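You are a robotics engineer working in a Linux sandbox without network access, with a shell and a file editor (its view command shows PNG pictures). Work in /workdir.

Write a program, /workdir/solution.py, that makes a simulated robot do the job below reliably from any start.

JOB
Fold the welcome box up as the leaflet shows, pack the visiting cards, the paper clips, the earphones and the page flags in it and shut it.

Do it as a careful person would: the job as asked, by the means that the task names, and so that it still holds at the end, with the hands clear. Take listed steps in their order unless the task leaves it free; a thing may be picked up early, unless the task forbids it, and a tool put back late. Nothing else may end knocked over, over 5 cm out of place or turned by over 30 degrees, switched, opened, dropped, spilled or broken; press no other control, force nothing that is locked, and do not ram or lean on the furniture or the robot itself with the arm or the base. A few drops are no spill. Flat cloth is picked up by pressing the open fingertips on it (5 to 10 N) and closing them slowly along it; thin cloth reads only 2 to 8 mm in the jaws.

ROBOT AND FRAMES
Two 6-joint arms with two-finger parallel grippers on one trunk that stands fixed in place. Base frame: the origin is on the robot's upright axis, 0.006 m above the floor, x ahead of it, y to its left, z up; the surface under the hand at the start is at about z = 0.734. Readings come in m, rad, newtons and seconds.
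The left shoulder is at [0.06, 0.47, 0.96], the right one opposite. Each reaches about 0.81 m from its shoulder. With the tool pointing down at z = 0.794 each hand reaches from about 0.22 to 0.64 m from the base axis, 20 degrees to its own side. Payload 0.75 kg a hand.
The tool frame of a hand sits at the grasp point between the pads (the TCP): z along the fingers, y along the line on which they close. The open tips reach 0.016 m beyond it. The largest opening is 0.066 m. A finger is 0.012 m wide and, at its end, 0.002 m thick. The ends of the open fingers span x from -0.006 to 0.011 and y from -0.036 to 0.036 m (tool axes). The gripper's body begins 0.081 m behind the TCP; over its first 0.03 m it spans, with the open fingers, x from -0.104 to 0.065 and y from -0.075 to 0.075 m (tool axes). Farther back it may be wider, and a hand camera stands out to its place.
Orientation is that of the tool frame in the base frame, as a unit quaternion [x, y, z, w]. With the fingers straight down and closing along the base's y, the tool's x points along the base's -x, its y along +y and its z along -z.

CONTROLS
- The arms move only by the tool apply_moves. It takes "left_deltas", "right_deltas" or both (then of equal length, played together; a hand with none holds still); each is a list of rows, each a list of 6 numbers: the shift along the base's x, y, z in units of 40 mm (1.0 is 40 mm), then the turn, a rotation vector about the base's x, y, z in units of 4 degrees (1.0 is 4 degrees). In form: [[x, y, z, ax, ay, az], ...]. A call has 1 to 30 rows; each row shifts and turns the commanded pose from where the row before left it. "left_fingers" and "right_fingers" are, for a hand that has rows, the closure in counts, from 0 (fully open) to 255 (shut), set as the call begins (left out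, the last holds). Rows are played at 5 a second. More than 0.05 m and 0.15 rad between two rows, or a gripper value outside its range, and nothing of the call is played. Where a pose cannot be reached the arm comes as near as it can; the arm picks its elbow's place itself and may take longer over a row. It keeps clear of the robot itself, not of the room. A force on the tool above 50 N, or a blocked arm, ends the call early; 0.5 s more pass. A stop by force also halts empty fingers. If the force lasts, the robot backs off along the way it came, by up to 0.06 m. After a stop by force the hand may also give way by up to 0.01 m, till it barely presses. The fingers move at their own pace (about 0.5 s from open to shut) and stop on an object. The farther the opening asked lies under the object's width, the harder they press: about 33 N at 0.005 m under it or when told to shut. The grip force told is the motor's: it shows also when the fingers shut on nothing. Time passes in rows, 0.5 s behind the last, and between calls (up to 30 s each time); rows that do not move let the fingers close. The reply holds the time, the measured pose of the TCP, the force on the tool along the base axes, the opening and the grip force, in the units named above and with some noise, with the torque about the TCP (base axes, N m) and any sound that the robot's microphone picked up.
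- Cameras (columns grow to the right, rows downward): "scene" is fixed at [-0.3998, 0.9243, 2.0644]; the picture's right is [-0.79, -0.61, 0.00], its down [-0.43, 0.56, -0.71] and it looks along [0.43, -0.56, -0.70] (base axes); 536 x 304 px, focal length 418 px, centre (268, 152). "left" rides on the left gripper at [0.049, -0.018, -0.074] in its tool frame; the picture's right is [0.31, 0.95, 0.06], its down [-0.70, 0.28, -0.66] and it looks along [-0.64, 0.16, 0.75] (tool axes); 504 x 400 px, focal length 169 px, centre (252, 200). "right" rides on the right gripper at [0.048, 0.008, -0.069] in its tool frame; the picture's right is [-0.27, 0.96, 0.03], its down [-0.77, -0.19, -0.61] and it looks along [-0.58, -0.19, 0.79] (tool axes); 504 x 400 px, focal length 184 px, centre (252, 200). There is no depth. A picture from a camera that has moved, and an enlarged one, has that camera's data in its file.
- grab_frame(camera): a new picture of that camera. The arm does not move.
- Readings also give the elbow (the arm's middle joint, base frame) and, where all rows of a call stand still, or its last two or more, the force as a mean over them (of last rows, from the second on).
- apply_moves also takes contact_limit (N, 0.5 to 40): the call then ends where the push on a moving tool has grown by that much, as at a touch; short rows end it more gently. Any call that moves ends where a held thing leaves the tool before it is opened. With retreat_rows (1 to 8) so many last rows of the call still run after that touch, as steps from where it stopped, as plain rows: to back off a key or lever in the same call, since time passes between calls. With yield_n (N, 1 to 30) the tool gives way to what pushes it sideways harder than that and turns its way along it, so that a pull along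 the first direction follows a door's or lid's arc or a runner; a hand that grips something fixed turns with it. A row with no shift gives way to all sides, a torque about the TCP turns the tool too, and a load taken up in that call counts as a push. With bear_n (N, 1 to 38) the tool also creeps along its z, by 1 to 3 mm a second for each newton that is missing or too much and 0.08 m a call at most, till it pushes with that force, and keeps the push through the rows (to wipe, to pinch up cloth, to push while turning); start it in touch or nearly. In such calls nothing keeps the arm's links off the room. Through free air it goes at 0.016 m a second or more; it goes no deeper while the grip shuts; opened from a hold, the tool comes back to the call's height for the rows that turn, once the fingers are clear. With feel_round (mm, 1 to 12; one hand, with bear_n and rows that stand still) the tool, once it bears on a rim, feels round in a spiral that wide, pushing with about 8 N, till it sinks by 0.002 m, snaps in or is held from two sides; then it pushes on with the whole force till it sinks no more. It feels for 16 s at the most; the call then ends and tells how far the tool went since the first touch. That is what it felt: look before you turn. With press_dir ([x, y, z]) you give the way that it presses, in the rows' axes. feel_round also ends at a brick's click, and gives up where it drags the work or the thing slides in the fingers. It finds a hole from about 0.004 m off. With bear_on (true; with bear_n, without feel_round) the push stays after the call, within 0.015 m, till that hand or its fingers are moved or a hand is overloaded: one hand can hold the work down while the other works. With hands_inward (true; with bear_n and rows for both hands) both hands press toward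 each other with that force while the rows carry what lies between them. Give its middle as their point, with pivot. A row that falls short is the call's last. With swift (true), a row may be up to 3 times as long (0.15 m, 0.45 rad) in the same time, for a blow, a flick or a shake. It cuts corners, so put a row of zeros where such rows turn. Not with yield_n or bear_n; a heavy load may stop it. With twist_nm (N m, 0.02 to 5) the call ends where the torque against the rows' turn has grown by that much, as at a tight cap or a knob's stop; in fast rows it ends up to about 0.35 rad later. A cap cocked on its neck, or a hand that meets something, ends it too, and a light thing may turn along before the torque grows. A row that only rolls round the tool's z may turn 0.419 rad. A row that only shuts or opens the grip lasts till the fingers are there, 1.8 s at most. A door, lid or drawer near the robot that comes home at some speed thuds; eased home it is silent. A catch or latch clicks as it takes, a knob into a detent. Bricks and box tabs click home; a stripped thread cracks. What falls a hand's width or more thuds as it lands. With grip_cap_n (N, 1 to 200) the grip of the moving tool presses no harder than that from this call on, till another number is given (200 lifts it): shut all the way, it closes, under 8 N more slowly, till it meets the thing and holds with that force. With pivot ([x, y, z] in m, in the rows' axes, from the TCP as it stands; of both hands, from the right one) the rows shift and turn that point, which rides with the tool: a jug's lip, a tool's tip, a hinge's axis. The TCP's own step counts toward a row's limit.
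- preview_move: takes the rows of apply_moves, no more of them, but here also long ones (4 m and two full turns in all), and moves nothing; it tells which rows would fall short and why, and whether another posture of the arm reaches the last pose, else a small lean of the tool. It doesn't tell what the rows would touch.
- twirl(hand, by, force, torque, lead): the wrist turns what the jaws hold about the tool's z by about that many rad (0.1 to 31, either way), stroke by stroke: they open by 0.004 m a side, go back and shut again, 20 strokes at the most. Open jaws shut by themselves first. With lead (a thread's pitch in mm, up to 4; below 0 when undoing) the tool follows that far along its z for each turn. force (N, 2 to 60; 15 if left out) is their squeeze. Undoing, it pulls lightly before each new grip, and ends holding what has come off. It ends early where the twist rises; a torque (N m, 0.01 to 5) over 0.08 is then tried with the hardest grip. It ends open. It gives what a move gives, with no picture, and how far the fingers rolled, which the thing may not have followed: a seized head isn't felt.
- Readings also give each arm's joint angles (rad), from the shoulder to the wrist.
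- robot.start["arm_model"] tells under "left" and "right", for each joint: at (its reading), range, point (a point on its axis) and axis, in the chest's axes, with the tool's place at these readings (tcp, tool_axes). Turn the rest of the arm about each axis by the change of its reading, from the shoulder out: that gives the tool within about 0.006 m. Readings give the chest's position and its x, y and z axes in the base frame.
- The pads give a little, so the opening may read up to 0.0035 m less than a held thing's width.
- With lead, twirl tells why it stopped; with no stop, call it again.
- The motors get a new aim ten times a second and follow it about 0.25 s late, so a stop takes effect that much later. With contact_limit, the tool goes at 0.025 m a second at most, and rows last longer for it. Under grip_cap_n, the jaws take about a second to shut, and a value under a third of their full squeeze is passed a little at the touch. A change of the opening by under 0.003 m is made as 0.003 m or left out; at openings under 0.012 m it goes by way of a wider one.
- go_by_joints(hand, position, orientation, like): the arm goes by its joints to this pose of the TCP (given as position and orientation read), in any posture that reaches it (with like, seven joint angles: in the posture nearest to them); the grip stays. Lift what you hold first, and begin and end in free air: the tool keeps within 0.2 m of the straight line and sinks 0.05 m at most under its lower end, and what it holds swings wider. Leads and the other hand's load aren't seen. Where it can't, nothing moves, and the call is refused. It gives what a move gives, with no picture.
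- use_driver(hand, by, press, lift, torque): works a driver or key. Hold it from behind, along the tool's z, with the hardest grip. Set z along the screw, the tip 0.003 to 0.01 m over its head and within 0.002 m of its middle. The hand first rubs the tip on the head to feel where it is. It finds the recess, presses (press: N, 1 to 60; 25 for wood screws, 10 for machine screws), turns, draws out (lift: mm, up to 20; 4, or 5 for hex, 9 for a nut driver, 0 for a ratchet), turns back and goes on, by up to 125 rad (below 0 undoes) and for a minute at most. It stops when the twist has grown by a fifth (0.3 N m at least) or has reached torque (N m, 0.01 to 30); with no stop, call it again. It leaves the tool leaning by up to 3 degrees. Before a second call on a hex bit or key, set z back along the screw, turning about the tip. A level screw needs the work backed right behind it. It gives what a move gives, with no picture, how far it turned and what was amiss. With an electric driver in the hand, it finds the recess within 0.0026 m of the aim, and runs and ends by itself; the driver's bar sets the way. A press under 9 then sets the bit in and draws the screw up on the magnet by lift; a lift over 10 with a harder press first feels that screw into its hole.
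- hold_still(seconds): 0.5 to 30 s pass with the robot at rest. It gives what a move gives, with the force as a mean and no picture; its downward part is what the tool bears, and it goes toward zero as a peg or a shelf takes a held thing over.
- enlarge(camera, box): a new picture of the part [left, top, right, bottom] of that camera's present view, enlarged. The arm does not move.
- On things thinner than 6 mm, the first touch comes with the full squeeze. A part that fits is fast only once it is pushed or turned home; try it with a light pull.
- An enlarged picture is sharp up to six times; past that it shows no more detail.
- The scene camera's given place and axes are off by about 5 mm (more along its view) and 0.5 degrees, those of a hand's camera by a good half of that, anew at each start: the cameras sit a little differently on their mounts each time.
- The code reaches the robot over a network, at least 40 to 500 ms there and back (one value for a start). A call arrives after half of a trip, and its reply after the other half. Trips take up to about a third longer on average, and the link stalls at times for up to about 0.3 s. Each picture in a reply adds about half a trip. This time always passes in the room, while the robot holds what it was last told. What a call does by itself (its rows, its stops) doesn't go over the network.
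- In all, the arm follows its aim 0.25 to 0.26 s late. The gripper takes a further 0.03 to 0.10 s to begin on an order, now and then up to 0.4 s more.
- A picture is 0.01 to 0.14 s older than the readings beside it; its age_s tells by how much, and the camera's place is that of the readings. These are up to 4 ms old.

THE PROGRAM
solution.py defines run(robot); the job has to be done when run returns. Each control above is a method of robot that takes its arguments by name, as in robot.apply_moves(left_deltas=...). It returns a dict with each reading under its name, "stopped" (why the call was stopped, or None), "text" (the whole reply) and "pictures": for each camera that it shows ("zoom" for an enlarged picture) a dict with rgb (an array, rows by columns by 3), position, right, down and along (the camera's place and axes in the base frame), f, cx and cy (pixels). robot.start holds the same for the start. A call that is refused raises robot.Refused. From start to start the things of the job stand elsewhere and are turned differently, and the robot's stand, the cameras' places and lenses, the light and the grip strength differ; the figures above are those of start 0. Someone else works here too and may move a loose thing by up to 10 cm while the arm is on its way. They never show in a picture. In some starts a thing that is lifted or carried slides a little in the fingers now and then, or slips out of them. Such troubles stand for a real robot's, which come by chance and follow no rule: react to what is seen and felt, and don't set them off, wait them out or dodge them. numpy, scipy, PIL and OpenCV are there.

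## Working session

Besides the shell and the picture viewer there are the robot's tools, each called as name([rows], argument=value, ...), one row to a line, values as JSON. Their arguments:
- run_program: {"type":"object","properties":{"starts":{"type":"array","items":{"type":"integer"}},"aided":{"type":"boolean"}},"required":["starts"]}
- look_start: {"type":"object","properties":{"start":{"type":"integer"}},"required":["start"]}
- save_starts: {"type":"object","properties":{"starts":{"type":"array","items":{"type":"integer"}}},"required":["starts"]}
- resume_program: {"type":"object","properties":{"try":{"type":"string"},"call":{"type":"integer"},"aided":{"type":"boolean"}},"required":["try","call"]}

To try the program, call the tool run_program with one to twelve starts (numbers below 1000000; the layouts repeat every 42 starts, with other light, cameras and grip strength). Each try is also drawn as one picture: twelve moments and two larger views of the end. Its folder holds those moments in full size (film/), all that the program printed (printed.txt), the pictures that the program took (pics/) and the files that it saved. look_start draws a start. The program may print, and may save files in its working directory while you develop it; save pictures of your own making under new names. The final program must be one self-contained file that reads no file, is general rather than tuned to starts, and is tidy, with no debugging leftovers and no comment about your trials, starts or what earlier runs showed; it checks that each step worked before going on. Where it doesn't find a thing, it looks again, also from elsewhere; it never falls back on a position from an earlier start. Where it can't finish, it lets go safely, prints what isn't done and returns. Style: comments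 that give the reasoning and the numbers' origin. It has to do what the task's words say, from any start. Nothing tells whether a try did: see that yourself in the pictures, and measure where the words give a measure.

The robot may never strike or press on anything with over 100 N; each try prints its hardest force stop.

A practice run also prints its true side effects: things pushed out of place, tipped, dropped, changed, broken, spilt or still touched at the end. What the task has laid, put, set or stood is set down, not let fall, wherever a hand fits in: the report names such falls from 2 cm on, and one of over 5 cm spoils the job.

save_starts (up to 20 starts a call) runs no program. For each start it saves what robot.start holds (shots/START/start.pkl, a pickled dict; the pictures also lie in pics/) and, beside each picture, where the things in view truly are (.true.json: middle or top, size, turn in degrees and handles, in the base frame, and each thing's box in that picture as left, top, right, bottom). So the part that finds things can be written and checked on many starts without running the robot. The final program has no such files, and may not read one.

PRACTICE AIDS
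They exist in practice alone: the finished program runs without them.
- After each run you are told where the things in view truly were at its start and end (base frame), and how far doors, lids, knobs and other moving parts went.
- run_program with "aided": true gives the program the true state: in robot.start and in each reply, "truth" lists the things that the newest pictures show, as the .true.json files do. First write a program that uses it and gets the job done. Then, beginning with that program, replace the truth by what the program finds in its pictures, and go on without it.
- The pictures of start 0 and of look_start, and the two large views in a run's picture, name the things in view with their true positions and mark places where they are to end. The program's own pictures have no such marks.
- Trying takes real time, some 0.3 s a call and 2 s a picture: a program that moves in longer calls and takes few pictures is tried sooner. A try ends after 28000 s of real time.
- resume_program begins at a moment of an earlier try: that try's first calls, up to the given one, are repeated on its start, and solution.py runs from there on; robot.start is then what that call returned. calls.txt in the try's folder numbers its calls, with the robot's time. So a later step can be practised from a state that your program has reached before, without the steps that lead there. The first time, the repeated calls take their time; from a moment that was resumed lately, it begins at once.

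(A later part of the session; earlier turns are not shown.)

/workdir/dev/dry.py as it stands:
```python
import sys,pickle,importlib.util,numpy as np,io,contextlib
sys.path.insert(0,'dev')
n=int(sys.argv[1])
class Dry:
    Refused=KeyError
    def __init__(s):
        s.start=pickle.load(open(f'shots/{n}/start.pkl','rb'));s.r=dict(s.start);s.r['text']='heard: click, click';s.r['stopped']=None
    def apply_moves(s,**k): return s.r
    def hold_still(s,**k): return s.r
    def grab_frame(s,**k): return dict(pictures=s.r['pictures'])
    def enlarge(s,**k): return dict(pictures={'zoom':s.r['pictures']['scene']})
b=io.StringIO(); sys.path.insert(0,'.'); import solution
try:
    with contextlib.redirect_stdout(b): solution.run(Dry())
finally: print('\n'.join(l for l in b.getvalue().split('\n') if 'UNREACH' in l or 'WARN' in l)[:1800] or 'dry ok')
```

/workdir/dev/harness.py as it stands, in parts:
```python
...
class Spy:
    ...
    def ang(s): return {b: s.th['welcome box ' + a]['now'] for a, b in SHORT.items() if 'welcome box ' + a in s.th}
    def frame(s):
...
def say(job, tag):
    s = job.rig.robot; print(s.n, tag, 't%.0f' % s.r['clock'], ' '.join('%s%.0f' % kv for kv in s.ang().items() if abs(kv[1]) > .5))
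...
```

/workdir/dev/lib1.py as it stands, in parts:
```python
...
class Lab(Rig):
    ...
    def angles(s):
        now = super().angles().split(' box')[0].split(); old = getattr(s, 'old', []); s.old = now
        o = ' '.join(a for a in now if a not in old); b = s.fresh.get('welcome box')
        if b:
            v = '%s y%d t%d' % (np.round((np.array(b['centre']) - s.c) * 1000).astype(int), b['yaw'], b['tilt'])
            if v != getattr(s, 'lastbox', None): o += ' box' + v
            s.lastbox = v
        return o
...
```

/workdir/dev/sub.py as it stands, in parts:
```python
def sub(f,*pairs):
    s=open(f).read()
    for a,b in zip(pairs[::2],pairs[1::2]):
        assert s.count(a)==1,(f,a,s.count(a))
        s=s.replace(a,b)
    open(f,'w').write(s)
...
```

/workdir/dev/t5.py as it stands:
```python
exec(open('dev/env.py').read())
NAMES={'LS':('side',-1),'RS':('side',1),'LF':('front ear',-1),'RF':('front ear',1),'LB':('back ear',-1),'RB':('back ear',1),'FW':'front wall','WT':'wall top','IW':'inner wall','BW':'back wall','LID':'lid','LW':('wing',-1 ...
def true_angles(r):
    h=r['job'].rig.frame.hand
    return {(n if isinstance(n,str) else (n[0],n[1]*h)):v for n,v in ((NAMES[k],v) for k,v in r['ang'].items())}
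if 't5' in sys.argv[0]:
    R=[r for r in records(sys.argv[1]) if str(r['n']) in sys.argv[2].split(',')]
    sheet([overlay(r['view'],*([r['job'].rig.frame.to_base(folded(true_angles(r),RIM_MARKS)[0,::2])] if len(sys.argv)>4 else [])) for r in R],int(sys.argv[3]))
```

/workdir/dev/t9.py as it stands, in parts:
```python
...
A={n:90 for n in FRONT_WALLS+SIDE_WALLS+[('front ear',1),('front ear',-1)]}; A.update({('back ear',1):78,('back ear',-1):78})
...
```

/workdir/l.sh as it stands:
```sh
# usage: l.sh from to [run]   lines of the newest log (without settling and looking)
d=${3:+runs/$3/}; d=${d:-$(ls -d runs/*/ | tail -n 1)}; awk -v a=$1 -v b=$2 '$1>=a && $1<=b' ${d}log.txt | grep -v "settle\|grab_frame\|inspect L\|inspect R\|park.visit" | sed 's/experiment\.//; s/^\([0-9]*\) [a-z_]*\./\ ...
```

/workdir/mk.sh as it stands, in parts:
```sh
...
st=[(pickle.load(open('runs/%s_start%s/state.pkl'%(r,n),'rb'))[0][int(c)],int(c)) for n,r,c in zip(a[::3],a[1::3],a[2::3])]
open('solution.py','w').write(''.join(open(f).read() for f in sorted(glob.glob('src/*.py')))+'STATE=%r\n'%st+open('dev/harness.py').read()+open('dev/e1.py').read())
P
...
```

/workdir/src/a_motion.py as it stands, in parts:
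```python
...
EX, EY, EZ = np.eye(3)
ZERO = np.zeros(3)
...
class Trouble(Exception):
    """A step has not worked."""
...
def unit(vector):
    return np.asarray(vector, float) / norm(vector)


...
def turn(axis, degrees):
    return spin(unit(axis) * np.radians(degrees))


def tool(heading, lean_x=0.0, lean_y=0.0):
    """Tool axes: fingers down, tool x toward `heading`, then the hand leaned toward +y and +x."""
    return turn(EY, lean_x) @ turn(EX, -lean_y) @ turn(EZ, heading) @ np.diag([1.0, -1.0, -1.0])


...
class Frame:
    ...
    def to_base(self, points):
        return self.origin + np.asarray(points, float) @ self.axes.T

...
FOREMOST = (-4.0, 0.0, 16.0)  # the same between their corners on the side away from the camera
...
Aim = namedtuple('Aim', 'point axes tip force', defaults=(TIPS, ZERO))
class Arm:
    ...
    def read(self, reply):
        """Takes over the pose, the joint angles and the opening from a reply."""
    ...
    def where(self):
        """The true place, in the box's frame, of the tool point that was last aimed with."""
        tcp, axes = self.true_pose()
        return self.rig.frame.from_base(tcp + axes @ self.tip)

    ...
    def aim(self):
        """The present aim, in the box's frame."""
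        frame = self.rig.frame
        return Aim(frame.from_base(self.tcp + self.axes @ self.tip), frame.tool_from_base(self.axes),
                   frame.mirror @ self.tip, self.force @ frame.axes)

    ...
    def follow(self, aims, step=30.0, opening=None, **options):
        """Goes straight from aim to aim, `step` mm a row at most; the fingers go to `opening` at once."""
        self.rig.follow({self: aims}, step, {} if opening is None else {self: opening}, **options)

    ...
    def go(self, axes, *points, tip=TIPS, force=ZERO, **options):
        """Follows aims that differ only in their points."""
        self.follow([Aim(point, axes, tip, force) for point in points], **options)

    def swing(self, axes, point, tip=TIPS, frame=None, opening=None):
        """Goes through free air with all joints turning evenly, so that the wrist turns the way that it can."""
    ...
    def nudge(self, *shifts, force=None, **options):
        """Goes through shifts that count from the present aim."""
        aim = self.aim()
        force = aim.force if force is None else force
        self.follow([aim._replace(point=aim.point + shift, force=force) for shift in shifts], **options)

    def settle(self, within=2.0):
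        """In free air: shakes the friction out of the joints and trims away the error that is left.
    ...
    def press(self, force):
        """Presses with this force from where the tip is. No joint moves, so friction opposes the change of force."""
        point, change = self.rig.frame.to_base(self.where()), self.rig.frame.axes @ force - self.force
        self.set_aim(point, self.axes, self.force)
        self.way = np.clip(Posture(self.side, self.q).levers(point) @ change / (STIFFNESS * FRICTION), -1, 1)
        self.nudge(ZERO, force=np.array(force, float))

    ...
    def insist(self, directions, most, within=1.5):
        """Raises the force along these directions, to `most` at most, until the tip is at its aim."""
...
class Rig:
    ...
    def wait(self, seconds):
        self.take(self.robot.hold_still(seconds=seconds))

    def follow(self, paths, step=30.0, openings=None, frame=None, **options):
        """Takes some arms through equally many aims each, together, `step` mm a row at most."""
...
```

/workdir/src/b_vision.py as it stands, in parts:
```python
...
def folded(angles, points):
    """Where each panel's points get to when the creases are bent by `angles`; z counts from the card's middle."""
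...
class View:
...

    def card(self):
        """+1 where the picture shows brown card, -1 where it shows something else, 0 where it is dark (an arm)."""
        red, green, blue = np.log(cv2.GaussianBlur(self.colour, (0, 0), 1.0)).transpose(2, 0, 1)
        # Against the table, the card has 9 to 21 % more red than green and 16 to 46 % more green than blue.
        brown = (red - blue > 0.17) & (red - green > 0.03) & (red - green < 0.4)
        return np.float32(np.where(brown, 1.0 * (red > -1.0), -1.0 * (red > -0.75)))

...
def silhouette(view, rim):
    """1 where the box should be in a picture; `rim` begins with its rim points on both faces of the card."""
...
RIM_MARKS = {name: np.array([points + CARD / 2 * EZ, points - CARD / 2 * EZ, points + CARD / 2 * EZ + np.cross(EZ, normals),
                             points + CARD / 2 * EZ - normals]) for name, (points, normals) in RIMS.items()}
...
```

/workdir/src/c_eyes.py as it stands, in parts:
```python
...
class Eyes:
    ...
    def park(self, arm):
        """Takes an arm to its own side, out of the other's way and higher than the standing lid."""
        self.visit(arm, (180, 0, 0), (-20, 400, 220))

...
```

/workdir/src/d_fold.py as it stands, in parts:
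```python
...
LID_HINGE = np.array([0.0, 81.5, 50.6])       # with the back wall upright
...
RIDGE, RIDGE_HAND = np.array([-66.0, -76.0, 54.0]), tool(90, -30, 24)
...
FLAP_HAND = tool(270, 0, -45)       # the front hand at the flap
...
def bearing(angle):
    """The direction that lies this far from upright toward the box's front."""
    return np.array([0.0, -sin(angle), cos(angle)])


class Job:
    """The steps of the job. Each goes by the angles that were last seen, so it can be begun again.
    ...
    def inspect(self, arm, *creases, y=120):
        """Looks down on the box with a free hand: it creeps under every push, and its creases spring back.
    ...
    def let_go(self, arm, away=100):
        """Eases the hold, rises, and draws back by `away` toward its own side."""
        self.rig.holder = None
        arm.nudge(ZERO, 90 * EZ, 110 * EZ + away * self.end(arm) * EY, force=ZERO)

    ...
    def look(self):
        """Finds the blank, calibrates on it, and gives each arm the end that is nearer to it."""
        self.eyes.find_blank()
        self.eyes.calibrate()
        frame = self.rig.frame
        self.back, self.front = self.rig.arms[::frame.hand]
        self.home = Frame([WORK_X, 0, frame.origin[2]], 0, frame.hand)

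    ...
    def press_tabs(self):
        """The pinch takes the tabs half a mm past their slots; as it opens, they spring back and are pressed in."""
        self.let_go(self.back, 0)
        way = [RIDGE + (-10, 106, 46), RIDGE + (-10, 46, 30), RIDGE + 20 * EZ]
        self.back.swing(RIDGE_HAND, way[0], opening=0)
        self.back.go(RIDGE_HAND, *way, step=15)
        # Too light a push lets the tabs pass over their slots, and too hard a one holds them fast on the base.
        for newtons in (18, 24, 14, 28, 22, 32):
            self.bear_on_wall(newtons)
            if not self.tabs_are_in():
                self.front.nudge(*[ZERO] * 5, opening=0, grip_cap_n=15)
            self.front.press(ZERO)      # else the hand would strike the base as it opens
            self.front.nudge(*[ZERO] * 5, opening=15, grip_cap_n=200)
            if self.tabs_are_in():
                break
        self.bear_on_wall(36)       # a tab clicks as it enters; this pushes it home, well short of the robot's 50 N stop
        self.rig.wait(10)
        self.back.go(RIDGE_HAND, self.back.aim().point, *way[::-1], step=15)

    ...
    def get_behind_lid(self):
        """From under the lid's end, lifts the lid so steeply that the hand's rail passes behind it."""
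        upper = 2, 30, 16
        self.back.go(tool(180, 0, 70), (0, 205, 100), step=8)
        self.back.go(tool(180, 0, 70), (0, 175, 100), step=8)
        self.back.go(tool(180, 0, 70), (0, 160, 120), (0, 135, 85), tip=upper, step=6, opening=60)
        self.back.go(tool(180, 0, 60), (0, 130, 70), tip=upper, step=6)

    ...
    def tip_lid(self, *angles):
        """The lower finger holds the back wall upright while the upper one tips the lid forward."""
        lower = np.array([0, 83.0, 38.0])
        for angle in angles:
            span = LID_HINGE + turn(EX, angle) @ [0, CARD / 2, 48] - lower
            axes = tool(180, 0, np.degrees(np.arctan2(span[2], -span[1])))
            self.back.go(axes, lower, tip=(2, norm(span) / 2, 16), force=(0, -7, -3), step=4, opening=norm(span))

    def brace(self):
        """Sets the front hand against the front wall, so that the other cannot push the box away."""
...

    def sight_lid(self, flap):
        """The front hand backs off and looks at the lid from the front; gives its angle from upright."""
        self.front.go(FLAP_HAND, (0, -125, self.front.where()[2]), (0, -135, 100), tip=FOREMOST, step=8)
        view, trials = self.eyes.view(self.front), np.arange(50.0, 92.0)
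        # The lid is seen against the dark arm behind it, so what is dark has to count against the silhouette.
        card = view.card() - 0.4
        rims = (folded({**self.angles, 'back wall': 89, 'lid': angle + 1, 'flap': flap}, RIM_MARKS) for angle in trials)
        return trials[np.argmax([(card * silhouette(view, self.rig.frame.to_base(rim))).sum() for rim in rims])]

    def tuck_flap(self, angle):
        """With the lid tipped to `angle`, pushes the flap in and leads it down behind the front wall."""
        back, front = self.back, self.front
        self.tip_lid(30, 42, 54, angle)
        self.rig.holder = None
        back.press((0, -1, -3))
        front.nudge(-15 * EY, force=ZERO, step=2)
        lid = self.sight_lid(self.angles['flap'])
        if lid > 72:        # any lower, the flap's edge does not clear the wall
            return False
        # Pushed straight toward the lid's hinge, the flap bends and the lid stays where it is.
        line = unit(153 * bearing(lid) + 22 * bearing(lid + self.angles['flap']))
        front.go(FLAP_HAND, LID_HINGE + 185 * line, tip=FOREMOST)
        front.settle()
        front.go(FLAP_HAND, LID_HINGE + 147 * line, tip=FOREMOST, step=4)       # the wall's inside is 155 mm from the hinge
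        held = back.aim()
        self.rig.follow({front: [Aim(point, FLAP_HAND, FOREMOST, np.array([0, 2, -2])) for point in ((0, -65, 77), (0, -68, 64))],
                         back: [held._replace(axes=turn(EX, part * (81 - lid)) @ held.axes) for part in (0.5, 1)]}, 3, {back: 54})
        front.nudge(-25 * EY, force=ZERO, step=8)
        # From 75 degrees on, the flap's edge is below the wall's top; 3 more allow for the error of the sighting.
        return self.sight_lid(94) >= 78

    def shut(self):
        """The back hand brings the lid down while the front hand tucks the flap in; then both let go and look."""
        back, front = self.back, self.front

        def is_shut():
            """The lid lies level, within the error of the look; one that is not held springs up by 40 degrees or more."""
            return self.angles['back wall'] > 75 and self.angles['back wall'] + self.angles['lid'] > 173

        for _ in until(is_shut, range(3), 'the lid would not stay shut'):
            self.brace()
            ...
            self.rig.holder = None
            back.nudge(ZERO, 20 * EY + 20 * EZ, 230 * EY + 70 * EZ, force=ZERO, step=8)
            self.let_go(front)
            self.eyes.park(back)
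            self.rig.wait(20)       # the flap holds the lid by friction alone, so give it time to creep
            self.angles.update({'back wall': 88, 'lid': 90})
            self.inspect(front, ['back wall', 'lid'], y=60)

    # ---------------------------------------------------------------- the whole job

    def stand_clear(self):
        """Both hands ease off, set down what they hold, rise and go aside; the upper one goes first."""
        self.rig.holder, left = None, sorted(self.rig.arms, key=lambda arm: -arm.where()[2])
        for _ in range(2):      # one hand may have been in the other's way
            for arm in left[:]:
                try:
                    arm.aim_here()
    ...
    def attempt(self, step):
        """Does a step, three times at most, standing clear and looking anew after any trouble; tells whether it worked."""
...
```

```bash
cd /workdir && for s in 42 44 48 51 52 54 55 57 59 60 61 89; do echo == $s; awk '/click click/{f=1} f' runs/083_start$s/log.txt | grep -E " WT[0-9]| IW[0-9]" | sed -E 's/ [RL] -?[0-9]+,.* F-?[0-9]+,-?[0-9]+,-?[0-9]+//' | cut -c1-110; done
```

```text
== 42
461 roll_and_press.press_tabs w14.4 LS89 RS89 WT84 IW95 tab-74.3,1.6 click click
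462 bear_on_wall.press WT90 IW89 
463 roll_and_press.press_tabs LS90 RS90 WT93 IW86 
464 roll_and_press.press_tabs FW89 WT94 
477 tuck_ears.grip_wall w8.6 FW90 IW87 box0,4,0 
508 raise_back_wall.lift_lid WT93 box3,-4,0 tilt27 
511 lift_lid.release_wall w35.9 FW89 WT92 LID1 box3,3,0 tilt14 
649 fold_lid_panels.fold w65.9 IW88 
702 raise_back_wall.grip_wall w8.6 FW90 IW89 
709 lift_lid.release_wall w35.9 FW89 WT90 
742 stand_lid_up.grip_wall w8.6 FW90 WT91 IW90 box2,7,0 
743 stand_lid_up.grip_wall WT90 
744 stand_lid_up.release_wall w35.5 FW89 WT89 
== 44
348 roll_and_press.press_tabs w8.7 WT81 IW99 tab-75.6,1.9 box-1,1,1 tilt1 click click
350 roll_and_press.press_tabs w14.8 FW89 WT86 IW93 
351 bear_on_wall.press LS90 WT95 IW84 box-2,0,1 tilt2 
366 tuck_ears.grip_wall w8.7 FW90 WT94 IW86 box-1,2,0 
397 lift_lid.release_wall w35.7 FW89 WT93 LID2 box2,-2,0 tilt14 
416 fold_back_wall.raise_back_wall IW87 
560 fold_lid_panels.let_go WT92 BW3 box-1,6,0 
565 raise_back_wall.grip_wall w8.7 FW90 WT93 IW88 box-2,2,0 
572 lift_lid.release_wall w35.7 FW89 WT91 
602 stand_lid_up.grip_wall w8.7 FW90 WT92 IW89 
604 stand_lid_up.release_wall w35.7 FW89 WT90 BW41 
== 48
371 roll_and_press.press_tabs w14.5 LS90 RS90 WT85 IW94 tab-74.3,1.6 click click
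372 bear_on_wall.press WT95 IW85 BW-1 box0,0,0 tilt1 
374 roll_and_press.press_tabs FW89 WT93 IW86 box-3,1,0 
387 tuck_ears.grip_wall w8.6 FW90 IW87 box-1,2,0 
412 _in.inspect w66.0 IW88 
421 lift_lid.release_wall w35.6 FW89 WT92 LID2 box0,0,0 tilt15 
541 hold.let_go WT91 BW3 LID-1 box2,6,-1 
615 raise_back_wall.grip_wall w8.6 FW90 WT92 IW89 box-1,1,0 
622 lift_lid.release_wall w35.6 FW89 WT90 
656 stand_lid_up.grip_wall w8.6 FW90 IW90 BW41 box0,2,0 
658 stand_lid_up.release_wall w35.6 FW89 WT89 
== 51
413 roll_and_press.press_tabs w14.6 LS89 RS89 WT86 IW93 tab-74.4,1.4 box4,-2,0 click click
414 bear_on_wall.press LS90 RS90 WT95 IW86 box4,-4,0 
416 roll_and_press.press_tabs FW89 WT94 box2,-1,0 
429 tuck_ears.grip_wall w8.4 FW90 IW87 box2,0,0 
461 raise_back_wall.lift_lid WT93 LID-1 box1,-11,0 tilt27 
463 raise_back_wall.lift_lid WT94 LID12 FL2 box2,-2,-1 tilt1 
464 lift_lid.release_wall w36.5 FW89 WT92 LID1 box2,-9,0 tilt14 
634 raise_back_wall.grip_wall w8.4 FW90 IW88 box-1,-2,-1 
641 lift_lid.release_wall w36.5 FW89 WT91 box-1,-2,0 
642 lift_lid.release_wall IW89 
673 stand_lid_up.grip_wall w8.4 FW90 IW90 box1,-2,0 
675 stand_lid_up.release_wall w36.5 FW89 WT90 
== 52
402 roll_and_press.press_tabs w14.4 LS89 RS89 WT83 IW96 tab-74.4,1.7 click click
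403 bear_on_wall.press WT90 IW90 
404 roll_and_press.press_tabs LS90 RS90 WT94 IW86 box7,-4,0 
405 roll_and_press.press_tabs IW85 
420 tuck_ears.grip_wall w8.9 IW86 box6,-2,0 
450 raise_back_wall.lift_lid IW87 LID-1 box5,-11,0 tilt27 
452 lift_lid.release_wall w35.9 FW89 WT92 LID1 box5,-6,0 tilt15 
623 raise_back_wall.grip_wall w8.9 FW90 IW88 box5,-3,-1 
630 lift_lid.release_wall w35.9 FW89 WT91 IW89 
659 stand_lid_up.grip_wall w8.9 RS89 FW90 IW90 BW41 box7,-1,0 
661 stand_lid_up.release_wall w35.9 LS89 FW89 WT89 
== 54
406 roll_and_press.press_tabs w14.5 LS89 RS89 WT83 IW96 tab-74.4,1.7 click click
407 bear_on_wall.press WT92 IW87 
408 roll_and_press.press_tabs LS90 RS90 WT95 IW86 box1,-2,0 
409 roll_and_press.press_tabs FW89 WT93 
421 tuck_ears.grip_wall w8.4 FW90 WT94 IW87 box1,-2,0 
445 fold_back_wall.tuck_ears LB88 WT93 
455 lift_lid.release_wall w35.4 FW89 WT92 IW88 LID1 FL1 box3,-2,-1 tilt15 
638 raise_back_wall.grip_wall w8.7 FW90 IW89 box1,-2,0 
645 lift_lid.release_wall w35.7 FW89 WT90 box1,1,-1 
674 stand_lid_up.grip_wall w8.7 LB87 FW90 IW90 box1,-1,0 
676 stand_lid_up.release_wall w35.7 FW89 WT89 
884 attempt.shut RB95 WT91 IW88 
886 shut.insist WT92 IW87 
887 shut.insist WT93 IW86 
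889 attempt.shut WT95 IW84 box2,-3,0 
== 55
322 roll_and_press.press_tabs w8.6 LS89 RS89 WT80 IW100 tab-75.6,2.0 click click
324 roll_and_press.press_tabs w14.6 WT82 IW97 
325 bear_on_wall.press FW89 WT92 IW87 BW-1 box0,-6,0 tilt1 
326 roll_and_press.press_tabs LS90 RS90 FW90 WT95 IW86 box-1,-6,0 
327 roll_and_press.press_tabs FW89 WT94 
340 tuck_ears.grip_wall w8.8 FW90 IW87 
374 lift_lid.release_wall w35.8 FW89 WT92 LID2 box1,-8,-1 tilt14 
556 raise_back_wall.grip_wall w8.6 RB88 FW90 IW88 box-3,-6,0 
558 raise_back_wall.lift_lid w0.0 IW89 box-3,-5,0 
563 lift_lid.release_wall w35.8 FW89 WT90 box-4,-4,1 
592 stand_lid_up.grip_wall w8.6 FW90 IW90 BW41 
594 stand_lid_up.release_wall w35.6 FW89 WT89 box0,-5,0 
== 57
403 roll_and_press.press_tabs w14.5 LS89 RS89 WT84 IW95 tab-74.3,1.6 box3,-1,0 click click
404 bear_on_wall.press LS90 RS90 WT93 IW87 box3,-2,0 
405 roll_and_press.press_tabs WT95 IW85 box2,-2,0 
406 roll_and_press.press_tabs FW89 WT94 IW86 box1,-1,0 
418 tuck_ears.grip_wall w8.6 FW90 IW87 box2,-2,0 
453 lift_lid.release_wall w35.6 FW89 WT92 LID1 box4,-5,0 tilt15 
641 raise_back_wall.grip_wall w8.6 FW90 IW88 box2,-1,-1 
648 lift_lid.release_wall w35.6 FW89 WT90 IW89 
681 stand_lid_up.grip_wall w8.6 FW90 WT91 IW90 box2,-2,0 
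683 stand_lid_up.release_wall w35.6 FW89 WT89 BW41 
== 59
433 bear_on_wall.press WT81 IW99 tab-75.6,1.9 click click
434 press_tabs.press WT82 
435 roll_and_press.press_tabs w15.2 WT87 IW92 
436 bear_on_wall.press FW89 WT95 IW84 BW-1 box-4,4,1 tilt1 
453 tuck_ears.grip_wall w8.6 FW90 WT94 IW86 
485 lift_lid.release_wall w36.3 FW89 WT92 IW87 LID2 box0,1,-1 tilt14 
680 raise_back_wall.grip_wall w8.6 FW90 WT93 IW88 box-2,6,0 
687 lift_lid.release_wall w36.3 FW89 WT91 box-3,6,0 
718 stand_lid_up.grip_wall w8.6 FW90 WT92 IW89 box-2,7,0 
719 stand_lid_up.grip_wall WT91 BW41 box-3,5,1 
720 stand_lid_up.release_wall w36.3 FW89 WT90 box-3,6,1 
== 60
368 roll_and_press.press_tabs w8.6 WT84 IW96 tab-75.6,1.6 click click
369 press_tabs.press WT85 
370 roll_and_press.press_tabs w14.6 FW89 WT88 IW91 
371 bear_on_wall.press WT95 IW84 BW-1 box1,-1,0 
386 tuck_ears.grip_wall w8.7 WT94 IW86 box1,1,0 
419 lift_lid.release_wall w35.8 FW89 WT93 LID2 box3,-6,-1 tilt14 
582 fold_lid_panels.fold IW87 FL53 
598 raise_back_wall.grip_wall w8.6 FW90 IW88 box0,1,0 
605 lift_lid.release_wall w35.6 FW89 WT91 
637 stand_lid_up.grip_wall w8.6 RB88 FW90 WT92 IW89 BW41 box0,-2,0 
639 stand_lid_up.release_wall w35.6 FW89 WT90 box3,-1,0 
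== 61
403 roll_and_press.press_tabs w14.4 LS90 RS89 FW89 WT89 IW90 tab-74.3,1.1 click click
404 bear_on_wall.press RS90 WT94 IW85 box6,-4,0 tilt2 
405 roll_and_press.press_tabs WT95 IW84 box5,-5,0 tilt1 
420 tuck_ears.grip_wall w8.7 FW90 WT94 IW86 box5,0,0 
453 lift_lid.release_wall w35.7 FW89 WT93 LID2 box3,-5,0 tilt14 
571 fold_lid_panels.fold IW87 RW156 
625 raise_back_wall.grip_wall w8.7 FW90 IW88 
626 raise_back_wall.grip_wall WT92 box-2,-3,-1 
632 lift_lid.release_wall w35.7 FW89 WT91 box-1,-2,0 
663 stand_lid_up.grip_wall w8.7 FW90 IW90 box3,-3,0 
665 stand_lid_up.release_wall w35.7 FW89 WT90 BW41 box5,-1,0 
== 89
466 roll_and_press.press_tabs w15.4 LS89 RS89 WT80 IW99 tab-74.4,2.0 box-5,-2,0 tilt1 click click
467 bear_on_wall.press WT82 IW98 
468 roll_and_press.press_tabs WT90 IW90 box-6,-3,0 
469 roll_and_press.press_tabs FW89 WT89 
481 tuck_ears.grip_wall w8.6 FW90 IW92 box-4,-1,0 
512 lift_lid.release_wall w35.6 FW89 WT87 LID2 box-2,-4,-1 tilt14 
696 raise_back_wall.grip_wall w8.6 RB87 FW90 IW94 box-7,-1,-1 
698 raise_back_wall.lift_lid w0.0 WT86 
703 lift_lid.release_wall w35.6 FW89 WT85 box-9,2,0 
736 stand_lid_up.grip_wall w8.6 FW90 IW96 box-4,0,0 
738 stand_lid_up.release_wall w35.6 WT83 
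```

```bash
cd /workdir && cp -r src src_old83 && cat dev/sub.py && cat mk.sh && python3 - <<'EOF'
exec(open('dev/sub.py').read())
sub('src/b_vision.py','''    def card(self):
        """+1 where the picture shows brown card, -1 where it shows something else, 0 where it is dark (an arm)."""''','''    def card(self, darkest=-1.0):
        """+1 where the picture shows brown card, -1 where it shows something else, 0 where it is dark (an arm)."""''',
'1.0 * (red > -1.0)','1.0 * (red > darkest)')
f='src/d_fold.py'
sub(f,'''        self.rig.wait(10)
        self.back.go(RIDGE_HAND, self.back.aim().point''','''        self.rig.wait(25)       # tight tabs creep in, by a tenth of a mm a second
        self.back.go(RIDGE_HAND, self.back.aim().point''')
s=open(f).read()
a=s.index('    def sight_lid(self, flap):'); b=s.index('    # ---------------------------------------------------------------- the whole job')
s=s[:a]+'''    def sight_lid(self, flap):
        """The front hand backs off and looks at the lid from the front; gives its angle from upright.

        The camera is then about level with the box's top. From any higher, a lid that is ajar
        has the same silhouette as one that is shut.
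        """
        self.front.go(FLAP_HAND, (0, -125, self.front.where()[2]), (0, -135, 35), tip=FOREMOST, step=8)
        view, trials = self.eyes.view(self.front), np.arange(50.0, 92.0)
        # The flap lies in shade, and the arm behind it is dark too: so what is dark but not brown counts against it.
        card = view.card(darkest=-2.0) - 0.3
        rims = (folded({**self.angles, 'back wall': 89, 'lid': angle + 1, 'flap': flap}, RIM_MARKS) for angle in trials)
        return trials[np.argmax([(card * silhouette(view, self.rig.frame.to_base(rim))).sum() for rim in rims])]

    def tuck_flap(self, angle):
        """With the lid tipped to `angle`, pushes the flap in and leads it down; tells whether it is behind the front wall."""
        back, front = self.back, self.front
        self.tip_lid(30, 42, 54, angle)
        self.rig.holder = None
        back.press((0, -1, -3))
        front.nudge(-15 * EY, force=ZERO, step=2)
        # The flap's edge passes the wall's top with the lid at 75 degrees; 3 either way allow for the error of the sighting.
        lid = self.sight_lid(self.angles['flap'])
        if lid <= 72:
            # Pushed straight toward the lid's hinge, the flap bends and the lid stays where it is.
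            line = unit(153 * bearing(lid) + 22 * bearing(lid + self.angles['flap']))
            front.go(FLAP_HAND, (0, -135, 100), LID_HINGE + 185 * line, tip=FOREMOST, step=15)
            front.settle()
            # The wall's inside is 155 mm from the hinge; the finger trails its aim by 4 mm, and the back wall gives by 2.
            front.go(FLAP_HAND, LID_HINGE + 144 * line, tip=FOREMOST, step=4)
            held = back.aim()
            self.rig.follow({front: [Aim(point, FLAP_HAND, FOREMOST, np.array([0, 2, -2])) for point in ((0, -61, 77), (0, -67, 64))],
                             back: [held._replace(axes=turn(EX, part * (81 - lid)) @ held.axes) for part in (0.5, 1)]}, 3, {back: 54})
            front.nudge(-25 * EY, force=ZERO, step=8)
            lid = self.sight_lid(94)
        return lid >= 78

    def shut(self):
        """The back hand brings the lid down while the front hand tucks the flap in; then both let go and look."""
        back, front = self.back, self.front
        for _ in range(3):
            self.brace()
            back.swing(tool(180, 0, 70), (0, 320, 150), opening=0)
            back.go(tool(180, 0, 70), (0, 310, 75), (0, 250, 70), step=12)
            self.get_behind_lid()
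            back.go(tool(180, 0, 60), (0, 125, 38), tip=(2, 30, 16), step=6)
            back.settle()
            for angle in (60, 56, 62, 52):
                if self.tuck_flap(angle):
                    # The front hand comes round the lid's edge and presses the lid home, 20 mm behind it.
                    front.go(FLAP_HAND, (0, -125, 100), (0, -85, 115), (0, -53, 110), tip=FOREMOST, step=15)
                    front.go(FLAP_HAND, (0, -53, 58), tip=FOREMOST, step=3)
                    front.insist([EZ], 10)
                    self.rig.wait(20)
                    break
                self.brace()
            self.rig.holder = None
            back.nudge(ZERO, 20 * EY + 20 * EZ, 230 * EY + 70 * EZ, force=ZERO, step=8)
            self.let_go(front)
            self.eyes.park(back)
            self.rig.wait(20)       # the flap holds the lid by friction alone, so give it time to creep
            if self.sight_lid(90) >= 86:
                return
            self.angles.update({'back wall': 88, 'lid': 80})
            self.inspect(front, ['back wall', 'lid'], y=60)
        raise Trouble('the lid would not stay shut')

'''+s[b:]
open(f,'w').write(s)
s=open('dev/harness.py').read()
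s+='''_sl = Job.sight_lid
def _sight(self, flap):
    s = self.rig.robot
    if s.dry:
        self.front.go(FLAP_HAND, (0, -125, self.front.where()[2]), (0, -135, 35), tip=FOREMOST, step=8); return {94: 81, 90: 90}.get(flap, 62)
    v = _sl(self, flap); A = s.ang(); s.f.write('%d MEASURE sight=%.0f/%.0f\\n' % (s.n, v, A.get('LID', 0) + A.get('BW', 0) - 90)); return v
Job.sight_lid = _sight
'''
open('dev/harness.py','w').write(s)
EOF
sed -n '/def swing/,/def follow/p;/def insist/,/^class/p' src/a_motion.py; sed -n 1,60p src/c_eyes.py; grep -n "shut.brace" runs/083_start{54,55,89,59}/log.txt | awk -F: '!s[$1]++' | cut -c1-80; sh l.sh 844 852 083_start54
```

```text
def sub(f,*pairs):
    s=open(f).read()
    for a,b in zip(pairs[::2],pairs[1::2]):
        assert s.count(a)==1,(f,a,s.count(a))
        s=s.replace(a,b)
    open(f,'w').write(s)
def between(f,a,b,new):
    s=open(f).read();i=s.index(a);j=s.index(b,i+1) if b else len(s)
    open(f,'w').write(s[:i]+new+s[j:])
def doc(f,*pairs):
    for head,text in zip(pairs[::2],pairs[1::2]):
        ind=' '*(len(head)-len(head.lstrip())+4)
        sub(f,'\n'+head+'\n','\n'+head+'\n'+ind+'"""'+text+'"""\n')
# usage: mk.sh start  |  mk.sh start run call [start run call ...]   builds solution.py from src + harness + dev/e1.py
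python3 - "$@" <<'P'
import sys,pickle,glob
a=sys.argv[1:]
st=[(pickle.load(open('runs/%s_start%s/state.pkl'%(r,n),'rb'))[0][int(c)],int(c)) for n,r,c in zip(a[::3],a[1::3],a[2::3])]
open('solution.py','w').write(''.join(open(f).read() for f in sorted(glob.glob('src/*.py')))+'STATE=%r\n'%st+open('dev/harness.py').read()+open('dev/e1.py').read())
P
python3 dev/dry.py $(($1 % 42)) 2>&1 | tail -n 14 | cut -c1-200
    def swing(self, axes, point, tip=TIPS, frame=None, opening=None):
        """Goes through free air with all joints turning evenly, so that the wrist turns the way that it can."""
        frame = frame or self.rig.frame
        axes, tip = frame.tool_to_base(axes), frame.mirror @ tip
        start, goal = self.solve(self.tcp, self.axes), self.solve(frame.to_base(point) - axes @ tip, axes)
        # The goal is given three times, so that the arm has caught up with it when the call ends.
        postures = [Posture(self.side, start + part * (goal - start)) for part in (0.25, 0.5, 0.75, 1, 1, 1)]
        aims = [Aim(posture.tcp + posture.axes @ tip, posture.axes, tip) for posture in postures]
        self.follow(aims, 45, opening, frame=Frame(self.shift))

    def nudge(self, *shifts, force=None, **options):
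        """Goes through shifts that count from the present aim."""
        aim = self.aim()
        force = aim.force if force is None else force
        self.follow([aim._replace(point=aim.point + shift, force=force) for shift in shifts], **options)

    def settle(self, within=2.0):
        """In free air: shakes the friction out of the joints and trims away the error that is left.

        The robot's own commanded pose cannot be read, and it creeps by a mm or so in every long move.
        """
        for _ in range(4):
            self.way = np.where(self.way < 0, -1.0, 1.0)
            self.rig.play({self: [self.command(way) for way in (-0.9, -0.9, 1.0, 1.0)]})
            wanted = Posture(self.side, self.q_aim)
            miss, twist = self.reading[0] - wanted.tcp, spin_of(self.reading[1] @ wanted.axes.T)
            # About 1 mm of a miss is the grain of encoders and motors, so small misses are trimmed by half only.
            gain = 0.5 if norm(miss) < 4 else 0.9
            self.sent = self.sent[0] + gain * miss, spin(0.5 * twist) @ self.sent[1]
            if norm(miss) < within:
                break

    def touch(self, direction=-EZ, reach=8.0):
        """From about 6 mm before a surface, goes on until the tip stays behind its aim; tells whether it did.

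        The force readings are too rough for this, but in free air the tip follows within about 1 mm.
        """
        direction = unit(direction)
        self.nudge(9 * direction, step=2.0)
        for _ in range(int(reach / 2)):
            if self.lag() @ direction > 2.0:
                return True
            self.nudge(2 * direction, step=1.0)
        return False

    def press(self, force):
        """Presses with this force from where the tip is. No joint moves, so friction opposes the change of force."""
        point, change = self.rig.frame.to_base(self.where()), self.rig.frame.axes @ force - self.force
        self.set_aim(point, self.axes, self.force)
        self.way = np.clip(Posture(self.side, self.q).levers(point) @ change / (STIFFNESS * FRICTION), -1, 1)
        self.nudge(ZERO, force=np.array(force, float))

    def grip(self, newtons):
        """Shuts the fingers with this force at most. A light grip shuts slowly, so it waits until they stand."""
        for _ in range(8):
            before = self.opening
            self.nudge(*[ZERO] * 4, opening=0, grip_cap_n=newtons)
            if before - self.opening < 0.5:
                break
        self.laden = True

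    def release(self, opening=WIDE):
        """Opens the fingers. They begin late, so the limit on their force is lifted only afterwards."""
        self.laden = False
        self.nudge(ZERO, ZERO, ZERO, force=ZERO, opening=opening)
        self.nudge(ZERO, grip_cap_n=200)

    def give_way(self, direction, limit=12.0):
        """Lets the aim follow the tip along a direction, by `limit` at most, so that the force there is the one asked."""
        gone = 0.0
        for _ in range(7):
            lead = -self.lag() @ direction
            gone += lead
            if abs(lead) < 0.7 or abs(gone) > limit:        # 0.7 mm is an encoder step at the tip
                break
            self.nudge(lead * direction)

    def push_back(self, push):
        """The holding arm is as soft as the pushing one: it has to answer the push, or the box wanders.

        It answers with 10 N at most, a third of its pressure, so that its own fingers don't slide over the card.
        """
        self.force = np.append(-push * 10 / max(norm(push), 12.5), self.force[2])

    def insist(self, directions, most, within=1.5):
    def insist(self, directions, most, within=1.5):
        """Raises the force along these directions, to `most` at most, until the tip is at its aim."""
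        """Raises the force along these directions, to `most` at most, until the tip is at its aim."""
        free = np.array([unit(d) for d in directions])
        free = np.array([unit(d) for d in directions])
        for _ in range(6):
        for _ in range(6):
            aim = self.aim()
            aim = self.aim()
            miss = free @ self.lag()
            miss = free @ self.lag()
            if norm(miss) < within:
            if norm(miss) < within:
                return True
                return True
            # The missing force is the miss times the arm's stiffness at the tip.
            # The missing force is the miss times the arm's stiffness at the tip.
            levers = Posture(self.side, self.q_aim).levers(self.tcp + self.axes @ self.tip) @ self.rig.frame.axes
            levers = Posture(self.side, self.q_aim).levers(self.tcp + self.axes @ self.tip) @ self.rig.frame.axes
            more = free @ np.linalg.inv(levers.T @ (levers / STIFFNESS[:, None])) @ free.T @ miss / 1000
            more = free @ np.linalg.inv(levers.T @ (levers / STIFFNESS[:, None])) @ free.T @ miss / 1000
            # Less than 1 N more is lost in friction; more than 3 N at once may overshoot.
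            # Less than 1 N more is lost in friction; more than 3 N at once may overshoot.
            old = free @ aim.force
            old = free @ aim.force
            new = old + more * np.clip(norm(more), 1.0, 3.0) / norm(more)
            new = old + more * np.clip(norm(more), 1.0, 3.0) / norm(more)
            if norm(new) > most:
            if norm(new) > most:
                if norm(old) > most - 0.1:
                if norm(old) > most - 0.1:
                    break
                    break
                new *= most / norm(new)
                new *= most / norm(new)
            self.nudge(ZERO, force=aim.force + free.T @ (new - old))
            self.nudge(ZERO, force=aim.force + free.T @ (new - old))
        return False
        return False




def blend(start, goal, part):
def blend(start, goal, part):
    """The pose, as place and axes, that lies this part of the way from one pose to another."""
    """The pose, as place and axes, that lies this part of the way from one pose to another."""
    return start[0] + part * (goal[0] - start[0]), spin(part * spin_of(goal[1] @ start[1].T)) @ start[1]
    return start[0] + part * (goal[0] - start[0]), spin(part * spin_of(goal[1] @ start[1].T)) @ start[1]




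def in_rows(starts, goals):
def in_rows(starts, goals):
    """The way of some arms from one pose each to another, cut into rows: a row may be 50 mm and 0.15 rad long."""
    """The way of some arms from one pose each to another, cut into rows: a row may be 50 mm and 0.15 rad long."""
    count = int(1 + max(max(norm(to[0] - at[0]) / 48, norm(spin_of(to[1] @ at[1].T)) / 0.145) for at, to in zip(starts, goals)))
    count = int(1 + max(max(norm(to[0] - at[0]) / 48, norm(spin_of(to[1] @ at[1].T)) / 0.145) for at, to in zip(starts, goals)))
    return [[blend(at, to, (row + 1) / count) for at, to in zip(starts, goals)] for row in range(count)]
    return [[blend(at, to, (row + 1) / count) for at, to in zip(starts, goals)] for row in range(count)]




class Rig:
class Rig:
    """The robot: both arms, the frame that they work in, and the arm that holds the box down."""

    def __init__(self, robot):
        self.robot, self.frame, self.holder, self.sounds = robot, Frame(), None, []
        self.arms = Arm(self, 'left', 1), Arm(self, 'right', -1)

    def take(self, reply):
        """Notes the readings and the sounds of a reply."""
        for arm in self.arms:
            arm.read(reply)
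        for line in reply['text'].splitlines():
            if line.startswith('heard:'):
                self.sounds += line[6:].replace(',', ' ').split()

    def wait(self, seconds):
        self.take(self.robot.hold_still(seconds=seconds))

    def follow(self, paths, step=30.0, openings=None, frame=None, **options):


# ======================================================================== looking about

# Where the box is folded: from here both hands reach every panel with the leans that they need.
WORK_X = 406.0
# Poses for calibration, (heading, lean_x, lean_y) and place, for the arm on the +y side of the work place.
# They span the postures of the job, because what is left of the error grows with the distance from them.
SIGHTS = [((180, 0, 14), (0, 150, 160)), ((180, 0, 45), (0, 80, 110)), ((135, -15, 15), (0, 0, 170)),
          ((90, 10, 36), (70, 55, 110)), ((90, -10, 10), (-70, 55, 110)), ((90, 0, 55), (0, 60, 120)),
          ((180, 10, 0), (-20, 110, 150)), ((270, 10, 24), (60, 130, 110)), ((270, -10, 12), (-70, 130, 110)),
          ((270, 0, 40), (0, 0, 100))]
# How large the errors of the readings run, in the order of Arm.zero, give, shift and seat (the task
# gives some mm and 2 to 6 degrees in all; the forearm and the wrist have most of it).
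ERRORS = np.array([12, 6, 8, 40, 20, 40] + [0, 0.5, 0.5, 5, 5, 0] + [3000] * 3 + [3000] * 3 + [4] * 3) / 1000
# How far a box on the table may be off in shift (mm) and turn (rad).
LEVEL = [8, 8, 0.5, 0.002, 0.002, 0.05]


class Eyes:
    """Keeps the box's frame, and the `angles` of its creases, up to date from pictures."""

    def __init__(self, rig):
        self.rig, self.angles = rig, defaultdict(float)
        pictures = rig.robot.start['pictures']
        self.white = {name: white_of(picture) for name, picture in pictures.items()}

    def view(self, arm=None):
        """A new picture from this arm's camera, or from the fixed one."""
        name = arm.name if arm else 'scene'
        return View(self.rig.robot.grab_frame(camera=name)['pictures'][name], self.white[name], arm)

    def visit(self, arm, lean, point):
        """Goes to a pose that is given for the arm on the +y side of the work place."""
        arm.swing(tool(*lean), point, frame=Frame([WORK_X, 0, self.rig.frame.origin[2]], 0, arm.side), opening=WIDE)

    def park(self, arm):
        """Takes an arm to its own side, out of the other's way and higher than the standing lid."""
        self.visit(arm, (180, 0, 0), (-20, 400, 220))

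    def find_blank(self):
        """Finds the flat blank roughly, with all three cameras, and makes its frame the one to work in."""
        views = [self.view(arm) for arm in (None, *self.rig.arms)]
        # The task gives the table's height to 1 cm, which will do until calibrate() has measured it.
        frame = locate_box(views, Frame([WORK_X, 0, 740]), {}, (150, 250, 180), 12000)
        # The blank is symmetric, so one with its lid toward -y is the mirror image of one with it toward +y.
        hand = 1 if cos(frame.yaw) > 0 else -1
        self.rig.frame = Frame(frame.origin, (frame.yaw + 90) % 180 - 90, hand)

    def calibrate(self):
        """Finds the errors of both arms' readings, with the flat blank as the target."""
        views = []
        for arm in self.rig.arms:
            self.park(arm)
        for arm in self.rig.arms:
            for lean, point in SIGHTS:
                self.visit(arm, lean, point)
                views.append(self.view(arm))
            self.park(arm)
        self.fit_errors(views)
runs/083_start54/log.txt:953:851 shut.brace R -1,-135,103.5 e-1,0,4 F-6,-2,3 w65
runs/083_start55/log.txt:870:772 shut.brace R -1,-136,103.7 e-1,-1,4 F-5,-4,3 w6
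runs/083_start89/log.txt:1017:906 shut.brace R 1,-136,100.2 e1,-1,0 F-6,-4,4 w65
runs/083_start59/log.txt:998:890 shut.brace R 0,-136,102.4 e0,-1,2 F-6,-3,3 w65.
844 carry R 41,-59,121.0 e0,1,4 F0,0,2 
850 TRACK True err -2,1,-0.3 at 406,-0,-0 t1934
850 PACK cards 1/65 0.92 err -2,2,-1 size 1,-3
850 PACK flags 1/65 0.79 err -1,2,-0 size 0,0
850 PACK hones 1/65 0.69 err -3,2,-2 size 2,-1
850 PACK clips 1/65 0.75 err -2,1,-0 size 2,0
851 brace R -1,-135,103.5 e-1,0,4 F-6,-2,3 w65.5 
852 brace R -1,-94,33.4 e-1,1,3 F5,3,-3 
```

```bash
cd /workdir && sed -i 's/(0, -125, self.front.where()\[2\]), (0, -135, 35)/(0, -115, self.front.where()[2]), (0, -110, 35)/' src/d_fold.py dev/harness.py && python3 - <<'EOF'
exec(open('dev/sub.py').read())
sub('src/d_fold.py','front.go(FLAP_HAND, (0, -135, 100), LID_HINGE + 185','front.go(FLAP_HAND, (0, -120, 100), LID_HINGE + 185','front.go(FLAP_HAND, (0, -125, 100), (0, -85, 115)','front.go(FLAP_HAND, (0, -110, 100), (0, -85, 115)')
EOF
cat > dev/e1.py <<'EOF'
def experiment(job):
    print(job.attempt(job.shut)); say(job, 'shut'); job.stand_clear()
EOF
for s in 55 89 59 44; do grep -B8 -m1 "shut.brace" runs/083_start$s/log.txt | grep TRACK; done; sh mk.sh 54 083 850 55 083 771 89 083 905 44 083 779; grep -n "^7[78][0-9] " runs/083_start44/log.txt | cut -c1-60 | head -20
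```

```text
771 TRACK True err 0,4,0.4 at 406,-5,-0 t1872
905 TRACK True err 5,0,0.4 at 407,-4,0 t2080
889 TRACK True err 4,-6,-0.6 at 407,-5,-1 t1886
777 TRACK True err 0,3,0.3 at 407,4,-1 t1846
dry ok
863:770 move.carry R -34,-33,39.6 e0,-1,2 F0,1,3  
864:771 move.carry R -41,259,217.2 e-2,-1,2 F-4,5,-0  
865:772 move.carry R -41,259,217.0 e-2,-1,2 F-4,5,0  
866:773 park.visit R -21,401,221.7 e0,-1,2 F5,-1,2 w66.1  bo
867:774 _in.inspect L -46,-27,172.0 e-1,3,2 F6,6,2 w66.1  bo
868:775 inspect.view grab_frame left
869:776 _in.inspect L 32,-29,173.3 e2,1,3 F8,9,2 w66.1  
870:777 inspect.view grab_frame left
871:777 TRACK True err 0,3,0.3 at 407,4,-1 t1846
872:777 PACK cards 1/65 0.89 err 2,3,-0 size 2,-2
873:777 PACK flags 1/65 0.85 err 1,3,-0 size -1,0
874:777 PACK hones 1/65 0.70 err 4,4,1 size 4,-5
875:777 PACK clips 1/65 0.83 err 2,3,0 size 2,2
876:778 shut.brace L 1,-135,102.3 e1,0,2 F-5,-3,3 w66.1  box
877:779 shut.brace L -1,-93,31.7 e-1,2,2 F5,3,-3  
878:780 brace.settle L 0,-94,31.3 e0,1,1 F4,3,-2  
879:781 shut.brace L 0,-83,31.4 e0,0,1 F5,3,-3  
880:782 attempt.shut R 0,319,153.2 e0,-1,3 F-2,0,-2 w0.0  
881:783 attempt.shut R -2,249,72.8 e-2,-1,3 F3,-1,-4  
882:784 shut.get_behind_lid R 0,204,102.9 e0,-1,3 F0,-1,3  
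```

```bash
cd /workdir && sh mk.sh 54 083 850 44 083 777 && ls -la solution.py
```

```text
dry ok
-rw-r--r-- 1 agent agent 159431 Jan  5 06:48 solution.py
```

resume_program(try="083_start54", call=850, aided=true)

```text
start 54: the program ran to its end; ended at 2078 s after 49 calls; force stops 0; side effects: none; picture: runs/084_start54/film.png
truly, at the start (base frame, m): welcome box middle [0.403, -0.011, 0.743], turned -13.0 degrees; visiting cards middle [0.351, 0.337, 0.752], turned -179.0 degrees; welcome box inside top [0.404, -0.01, 0.745], turned -13.0 degrees; paper clips middle [0.49, -0.396, 0.751], turned -78.0 degrees; earphones middle [0.589, 0.261, 0.753], turned -56.0 degrees; page flags middle [0.369, -0.316, 0.751], turned -76.0 degrees; welcome box inner wall middle [0.366, -0.169, 0.743], turned to 0.0 degrees (shut 90.0, open 0.0); welcome box wall top middle [0.373, -0.142, 0.743], turned to -0.0 degrees (shut 90.0, open 0.0); welcome box front wall middle [0.379, -0.115, 0.743], turned to -0.0 degrees (shut 90.0, open 0.0); welcome box right front ear middle [0.487, -0.141, 0.743], turned to -0.0 degrees (shut 90.0, open 0.0); welcome box left back ear middle [0.319, 0.117, 0.743], turned to 0.0 degrees (shut 90.0, open 0.0); welcome box left lid wing middle [0.353, 0.216, 0.743], turned to 0.0 degrees (shut 90.0, open 0.0); welcome box left front ear middle [0.271, -0.091, 0.743], turned to -0.0 degrees (shut 90.0, open 0.0); welcome box back wall middle [0.428, 0.092, 0.743], turned to -0.0 degrees (shut 90.0, open 0.0); welcome box lid middle [0.451, 0.19, 0.743], turned to 0.0 degrees (shut 90.0, open 0.0); welcome box left side middle [0.295, 0.014, 0.743], turned to 0.0 degrees (shut 90.0, open 0.0)
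truly, at the end (base frame, m): welcome box middle [0.407, -0.002, 0.743], turned 0.0 degrees; visiting cards middle [0.43, 0.034, 0.755], turned -1.0 degrees; welcome box inside top [0.407, 0.0, 0.745], turned 0.0 degrees; earphones middle [0.378, -0.029, 0.756], turned 0.0 degrees; fuse carrier middle [0.309, 0.498, 0.763], turned -38.0 degrees; fuse block middle [0.309, 0.498, 0.752], turned -38.0 degrees; mains module middle [0.466, 0.527, 0.76], turned -109.0 degrees; end block middle [0.284, 0.608, 0.758], turned -107.0 degrees; fuse module middle [0.39, 0.649, 0.76], turned -54.0 degrees; welcome box wall top middle [0.407, -0.08, 0.792], turned to 89.1 degrees (shut 90.0, open 0.0); welcome box back wall middle [0.407, 0.08, 0.768], turned to 90.1 degrees (shut 90.0, open 0.0); welcome box front wall middle [0.407, -0.084, 0.768], turned to 89.4 degrees (shut 90.0, open 0.0); mains module middle [0.481, 0.695, 0.76], turned -35.0 degrees; welcome box left back ear middle [0.348, 0.077, 0.768], turned to 89.7 degrees (shut 90.0, open 0.0); welcome box left front ear middle [0.35, -0.08, 0.768], turned to 89.6 degrees (shut 90.0, open 0.0); welcome box inner wall middle [0.407, -0.076, 0.768], turned to 90.1 degrees (shut 90.0, open 0.0)
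truly, parts that move: welcome box inner wall turns from 90 (shut) to 0 (open) degrees: 0 at the start, -1.1 to 111.1 on the way, 90.1 at the end; welcome box wall top turns from 90 (shut) to 0 (open) degrees: -0 at the start, -0 to 94.7 on the way, 89.1 at the end; welcome box front wall turns from 90 (shut) to 0 (open) degrees: -0 at the start, -0 to 94.2 on the way, 89.4 at the end; welcome box right front ear turns from 90 (shut) to 0 (open) degrees: -0 at the start, -17.8 to 145.4 on the way, 89.6 at the end; welcome box left back ear turns from 90 (shut) to 0 (open) degrees: 0 at the start, 0 to 146.3 on the way, 89.7 at the end; welcome box left lid wing turns from 90 (shut) to 0 (open) degrees: 0 at the start, 0 to 151.4 on the way, 89.8 at the end; welcome box left front ear turns from 90 (shut) to 0 (open) degrees: -0 at the start, -13.7 to 143.6 on the way, 89.6 at the end; welcome box back wall turns from 90 (shut) to 0 (open) degrees: -0 at the start, -0.3 to 90.6 on the way, 90.1 at the end
True
889 shut t2060 LS89 RS90 LF90 RF90 LB90 RB90 FW89 WT89 IW90 BW90 LID91 LW90 RW95 FL89
```

```bash
cd /workdir && sh l.sh 866 900 084_start54 | cut -c1-190; python3 dev/t5.py 084_start54 $(grep "sight.*grab" runs/084_start54/log.txt | cut -d' ' -f1 | paste -sd,) 3 o
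```

```text
866 tip_lid L -6,82,35.2 e-6,-1,-3 f0,-7,-3 F2,-7,4 w60.0 BW91 LID43 
867 tip_lid L -5,82,35.7 e-5,-1,-2 f0,-7,-3 F1,-8,3 w57.4 LB92 RB92 LID55 box2,-1,0 
868 tip_lid L -5,82,36.1 e-5,-1,-2 f0,-7,-3 F2,-8,1 w57.7 LID61 
869 press L -5,83,33.5 e0,1,-3 f0,-1,-3 F-3,2,-3 BW90 LID64 
870 tuck_flap R 1,-100,30.8 e1,-1,1 F-5,-3,4 LF90 LB90 RB91 FW89 
871 sight_lid R 1,-111,35.8 e1,-1,1 F0,1,4 RB90 box1,-1,0 
872 MEASURE sight=65/65
873 tuck_flap R 0,-95,107.6 e0,0,-0 F4,4,-2 
875 tuck_flap R 6,-62,96.0 e6,-6,1 F3,8,-3 LB89 BW86 LID71 FL94 
876 tuck_flap L -5,85,33.7 e0,4,-2 f0,-1,-3 F6,-9,-5 w54.2 R -2,-69,60.9 e-2,-2,-3 f0,2,-2 F0,1,-3 BW88 LID85 FL92 
877 tuck_flap R 0,-92,64.5 e0,0,1 F-4,-5,4 LB90 BW89 FL93 
878 sight_lid R 0,-111,35.7 e0,-1,1 F4,3,-3 LID84 
879 MEASURE sight=84/83
880 shut R 0,-53,110.7 e0,0,1 F4,4,-1 RW95 
881 shut R -2,-53,59.5 e-2,0,1 F1,1,-3 BW90 LID90 FL90 
882 shut 
883 shut L -7,287,101.0 e-2,-25,-5 F-7,3,2 LID91 box1,-2,0 
884 shut L -7,311,106.3 e-2,-1,0 F-6,2,3 
885 let_go R 0,-153,168.9 e0,0,1 F-6,-3,1 FL89 
887 shut 
888 sight_lid R 0,-111,36.5 e0,-1,1 F2,2,-4 
889 MEASURE sight=91/91
890 stand_clear L -24,400,222.0 e-1,1,2 F2,0,4 w66.1 
891 stand_clear L -24,400,222.0 e-1,1,2 F0,0,4 
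892 stand_clear L -24,400,222.0 e-1,1,2 F0,0,3 
895 stand_clear R 0,-111,36.5 e0,0,0 F3,2,-2 w65.5 
896 stand_clear R 0,-111,36.5 e0,0,0 F4,2,-3 
897 stand_clear R 0,-111,130.9 e0,0,1 F-2,-1,5 
```

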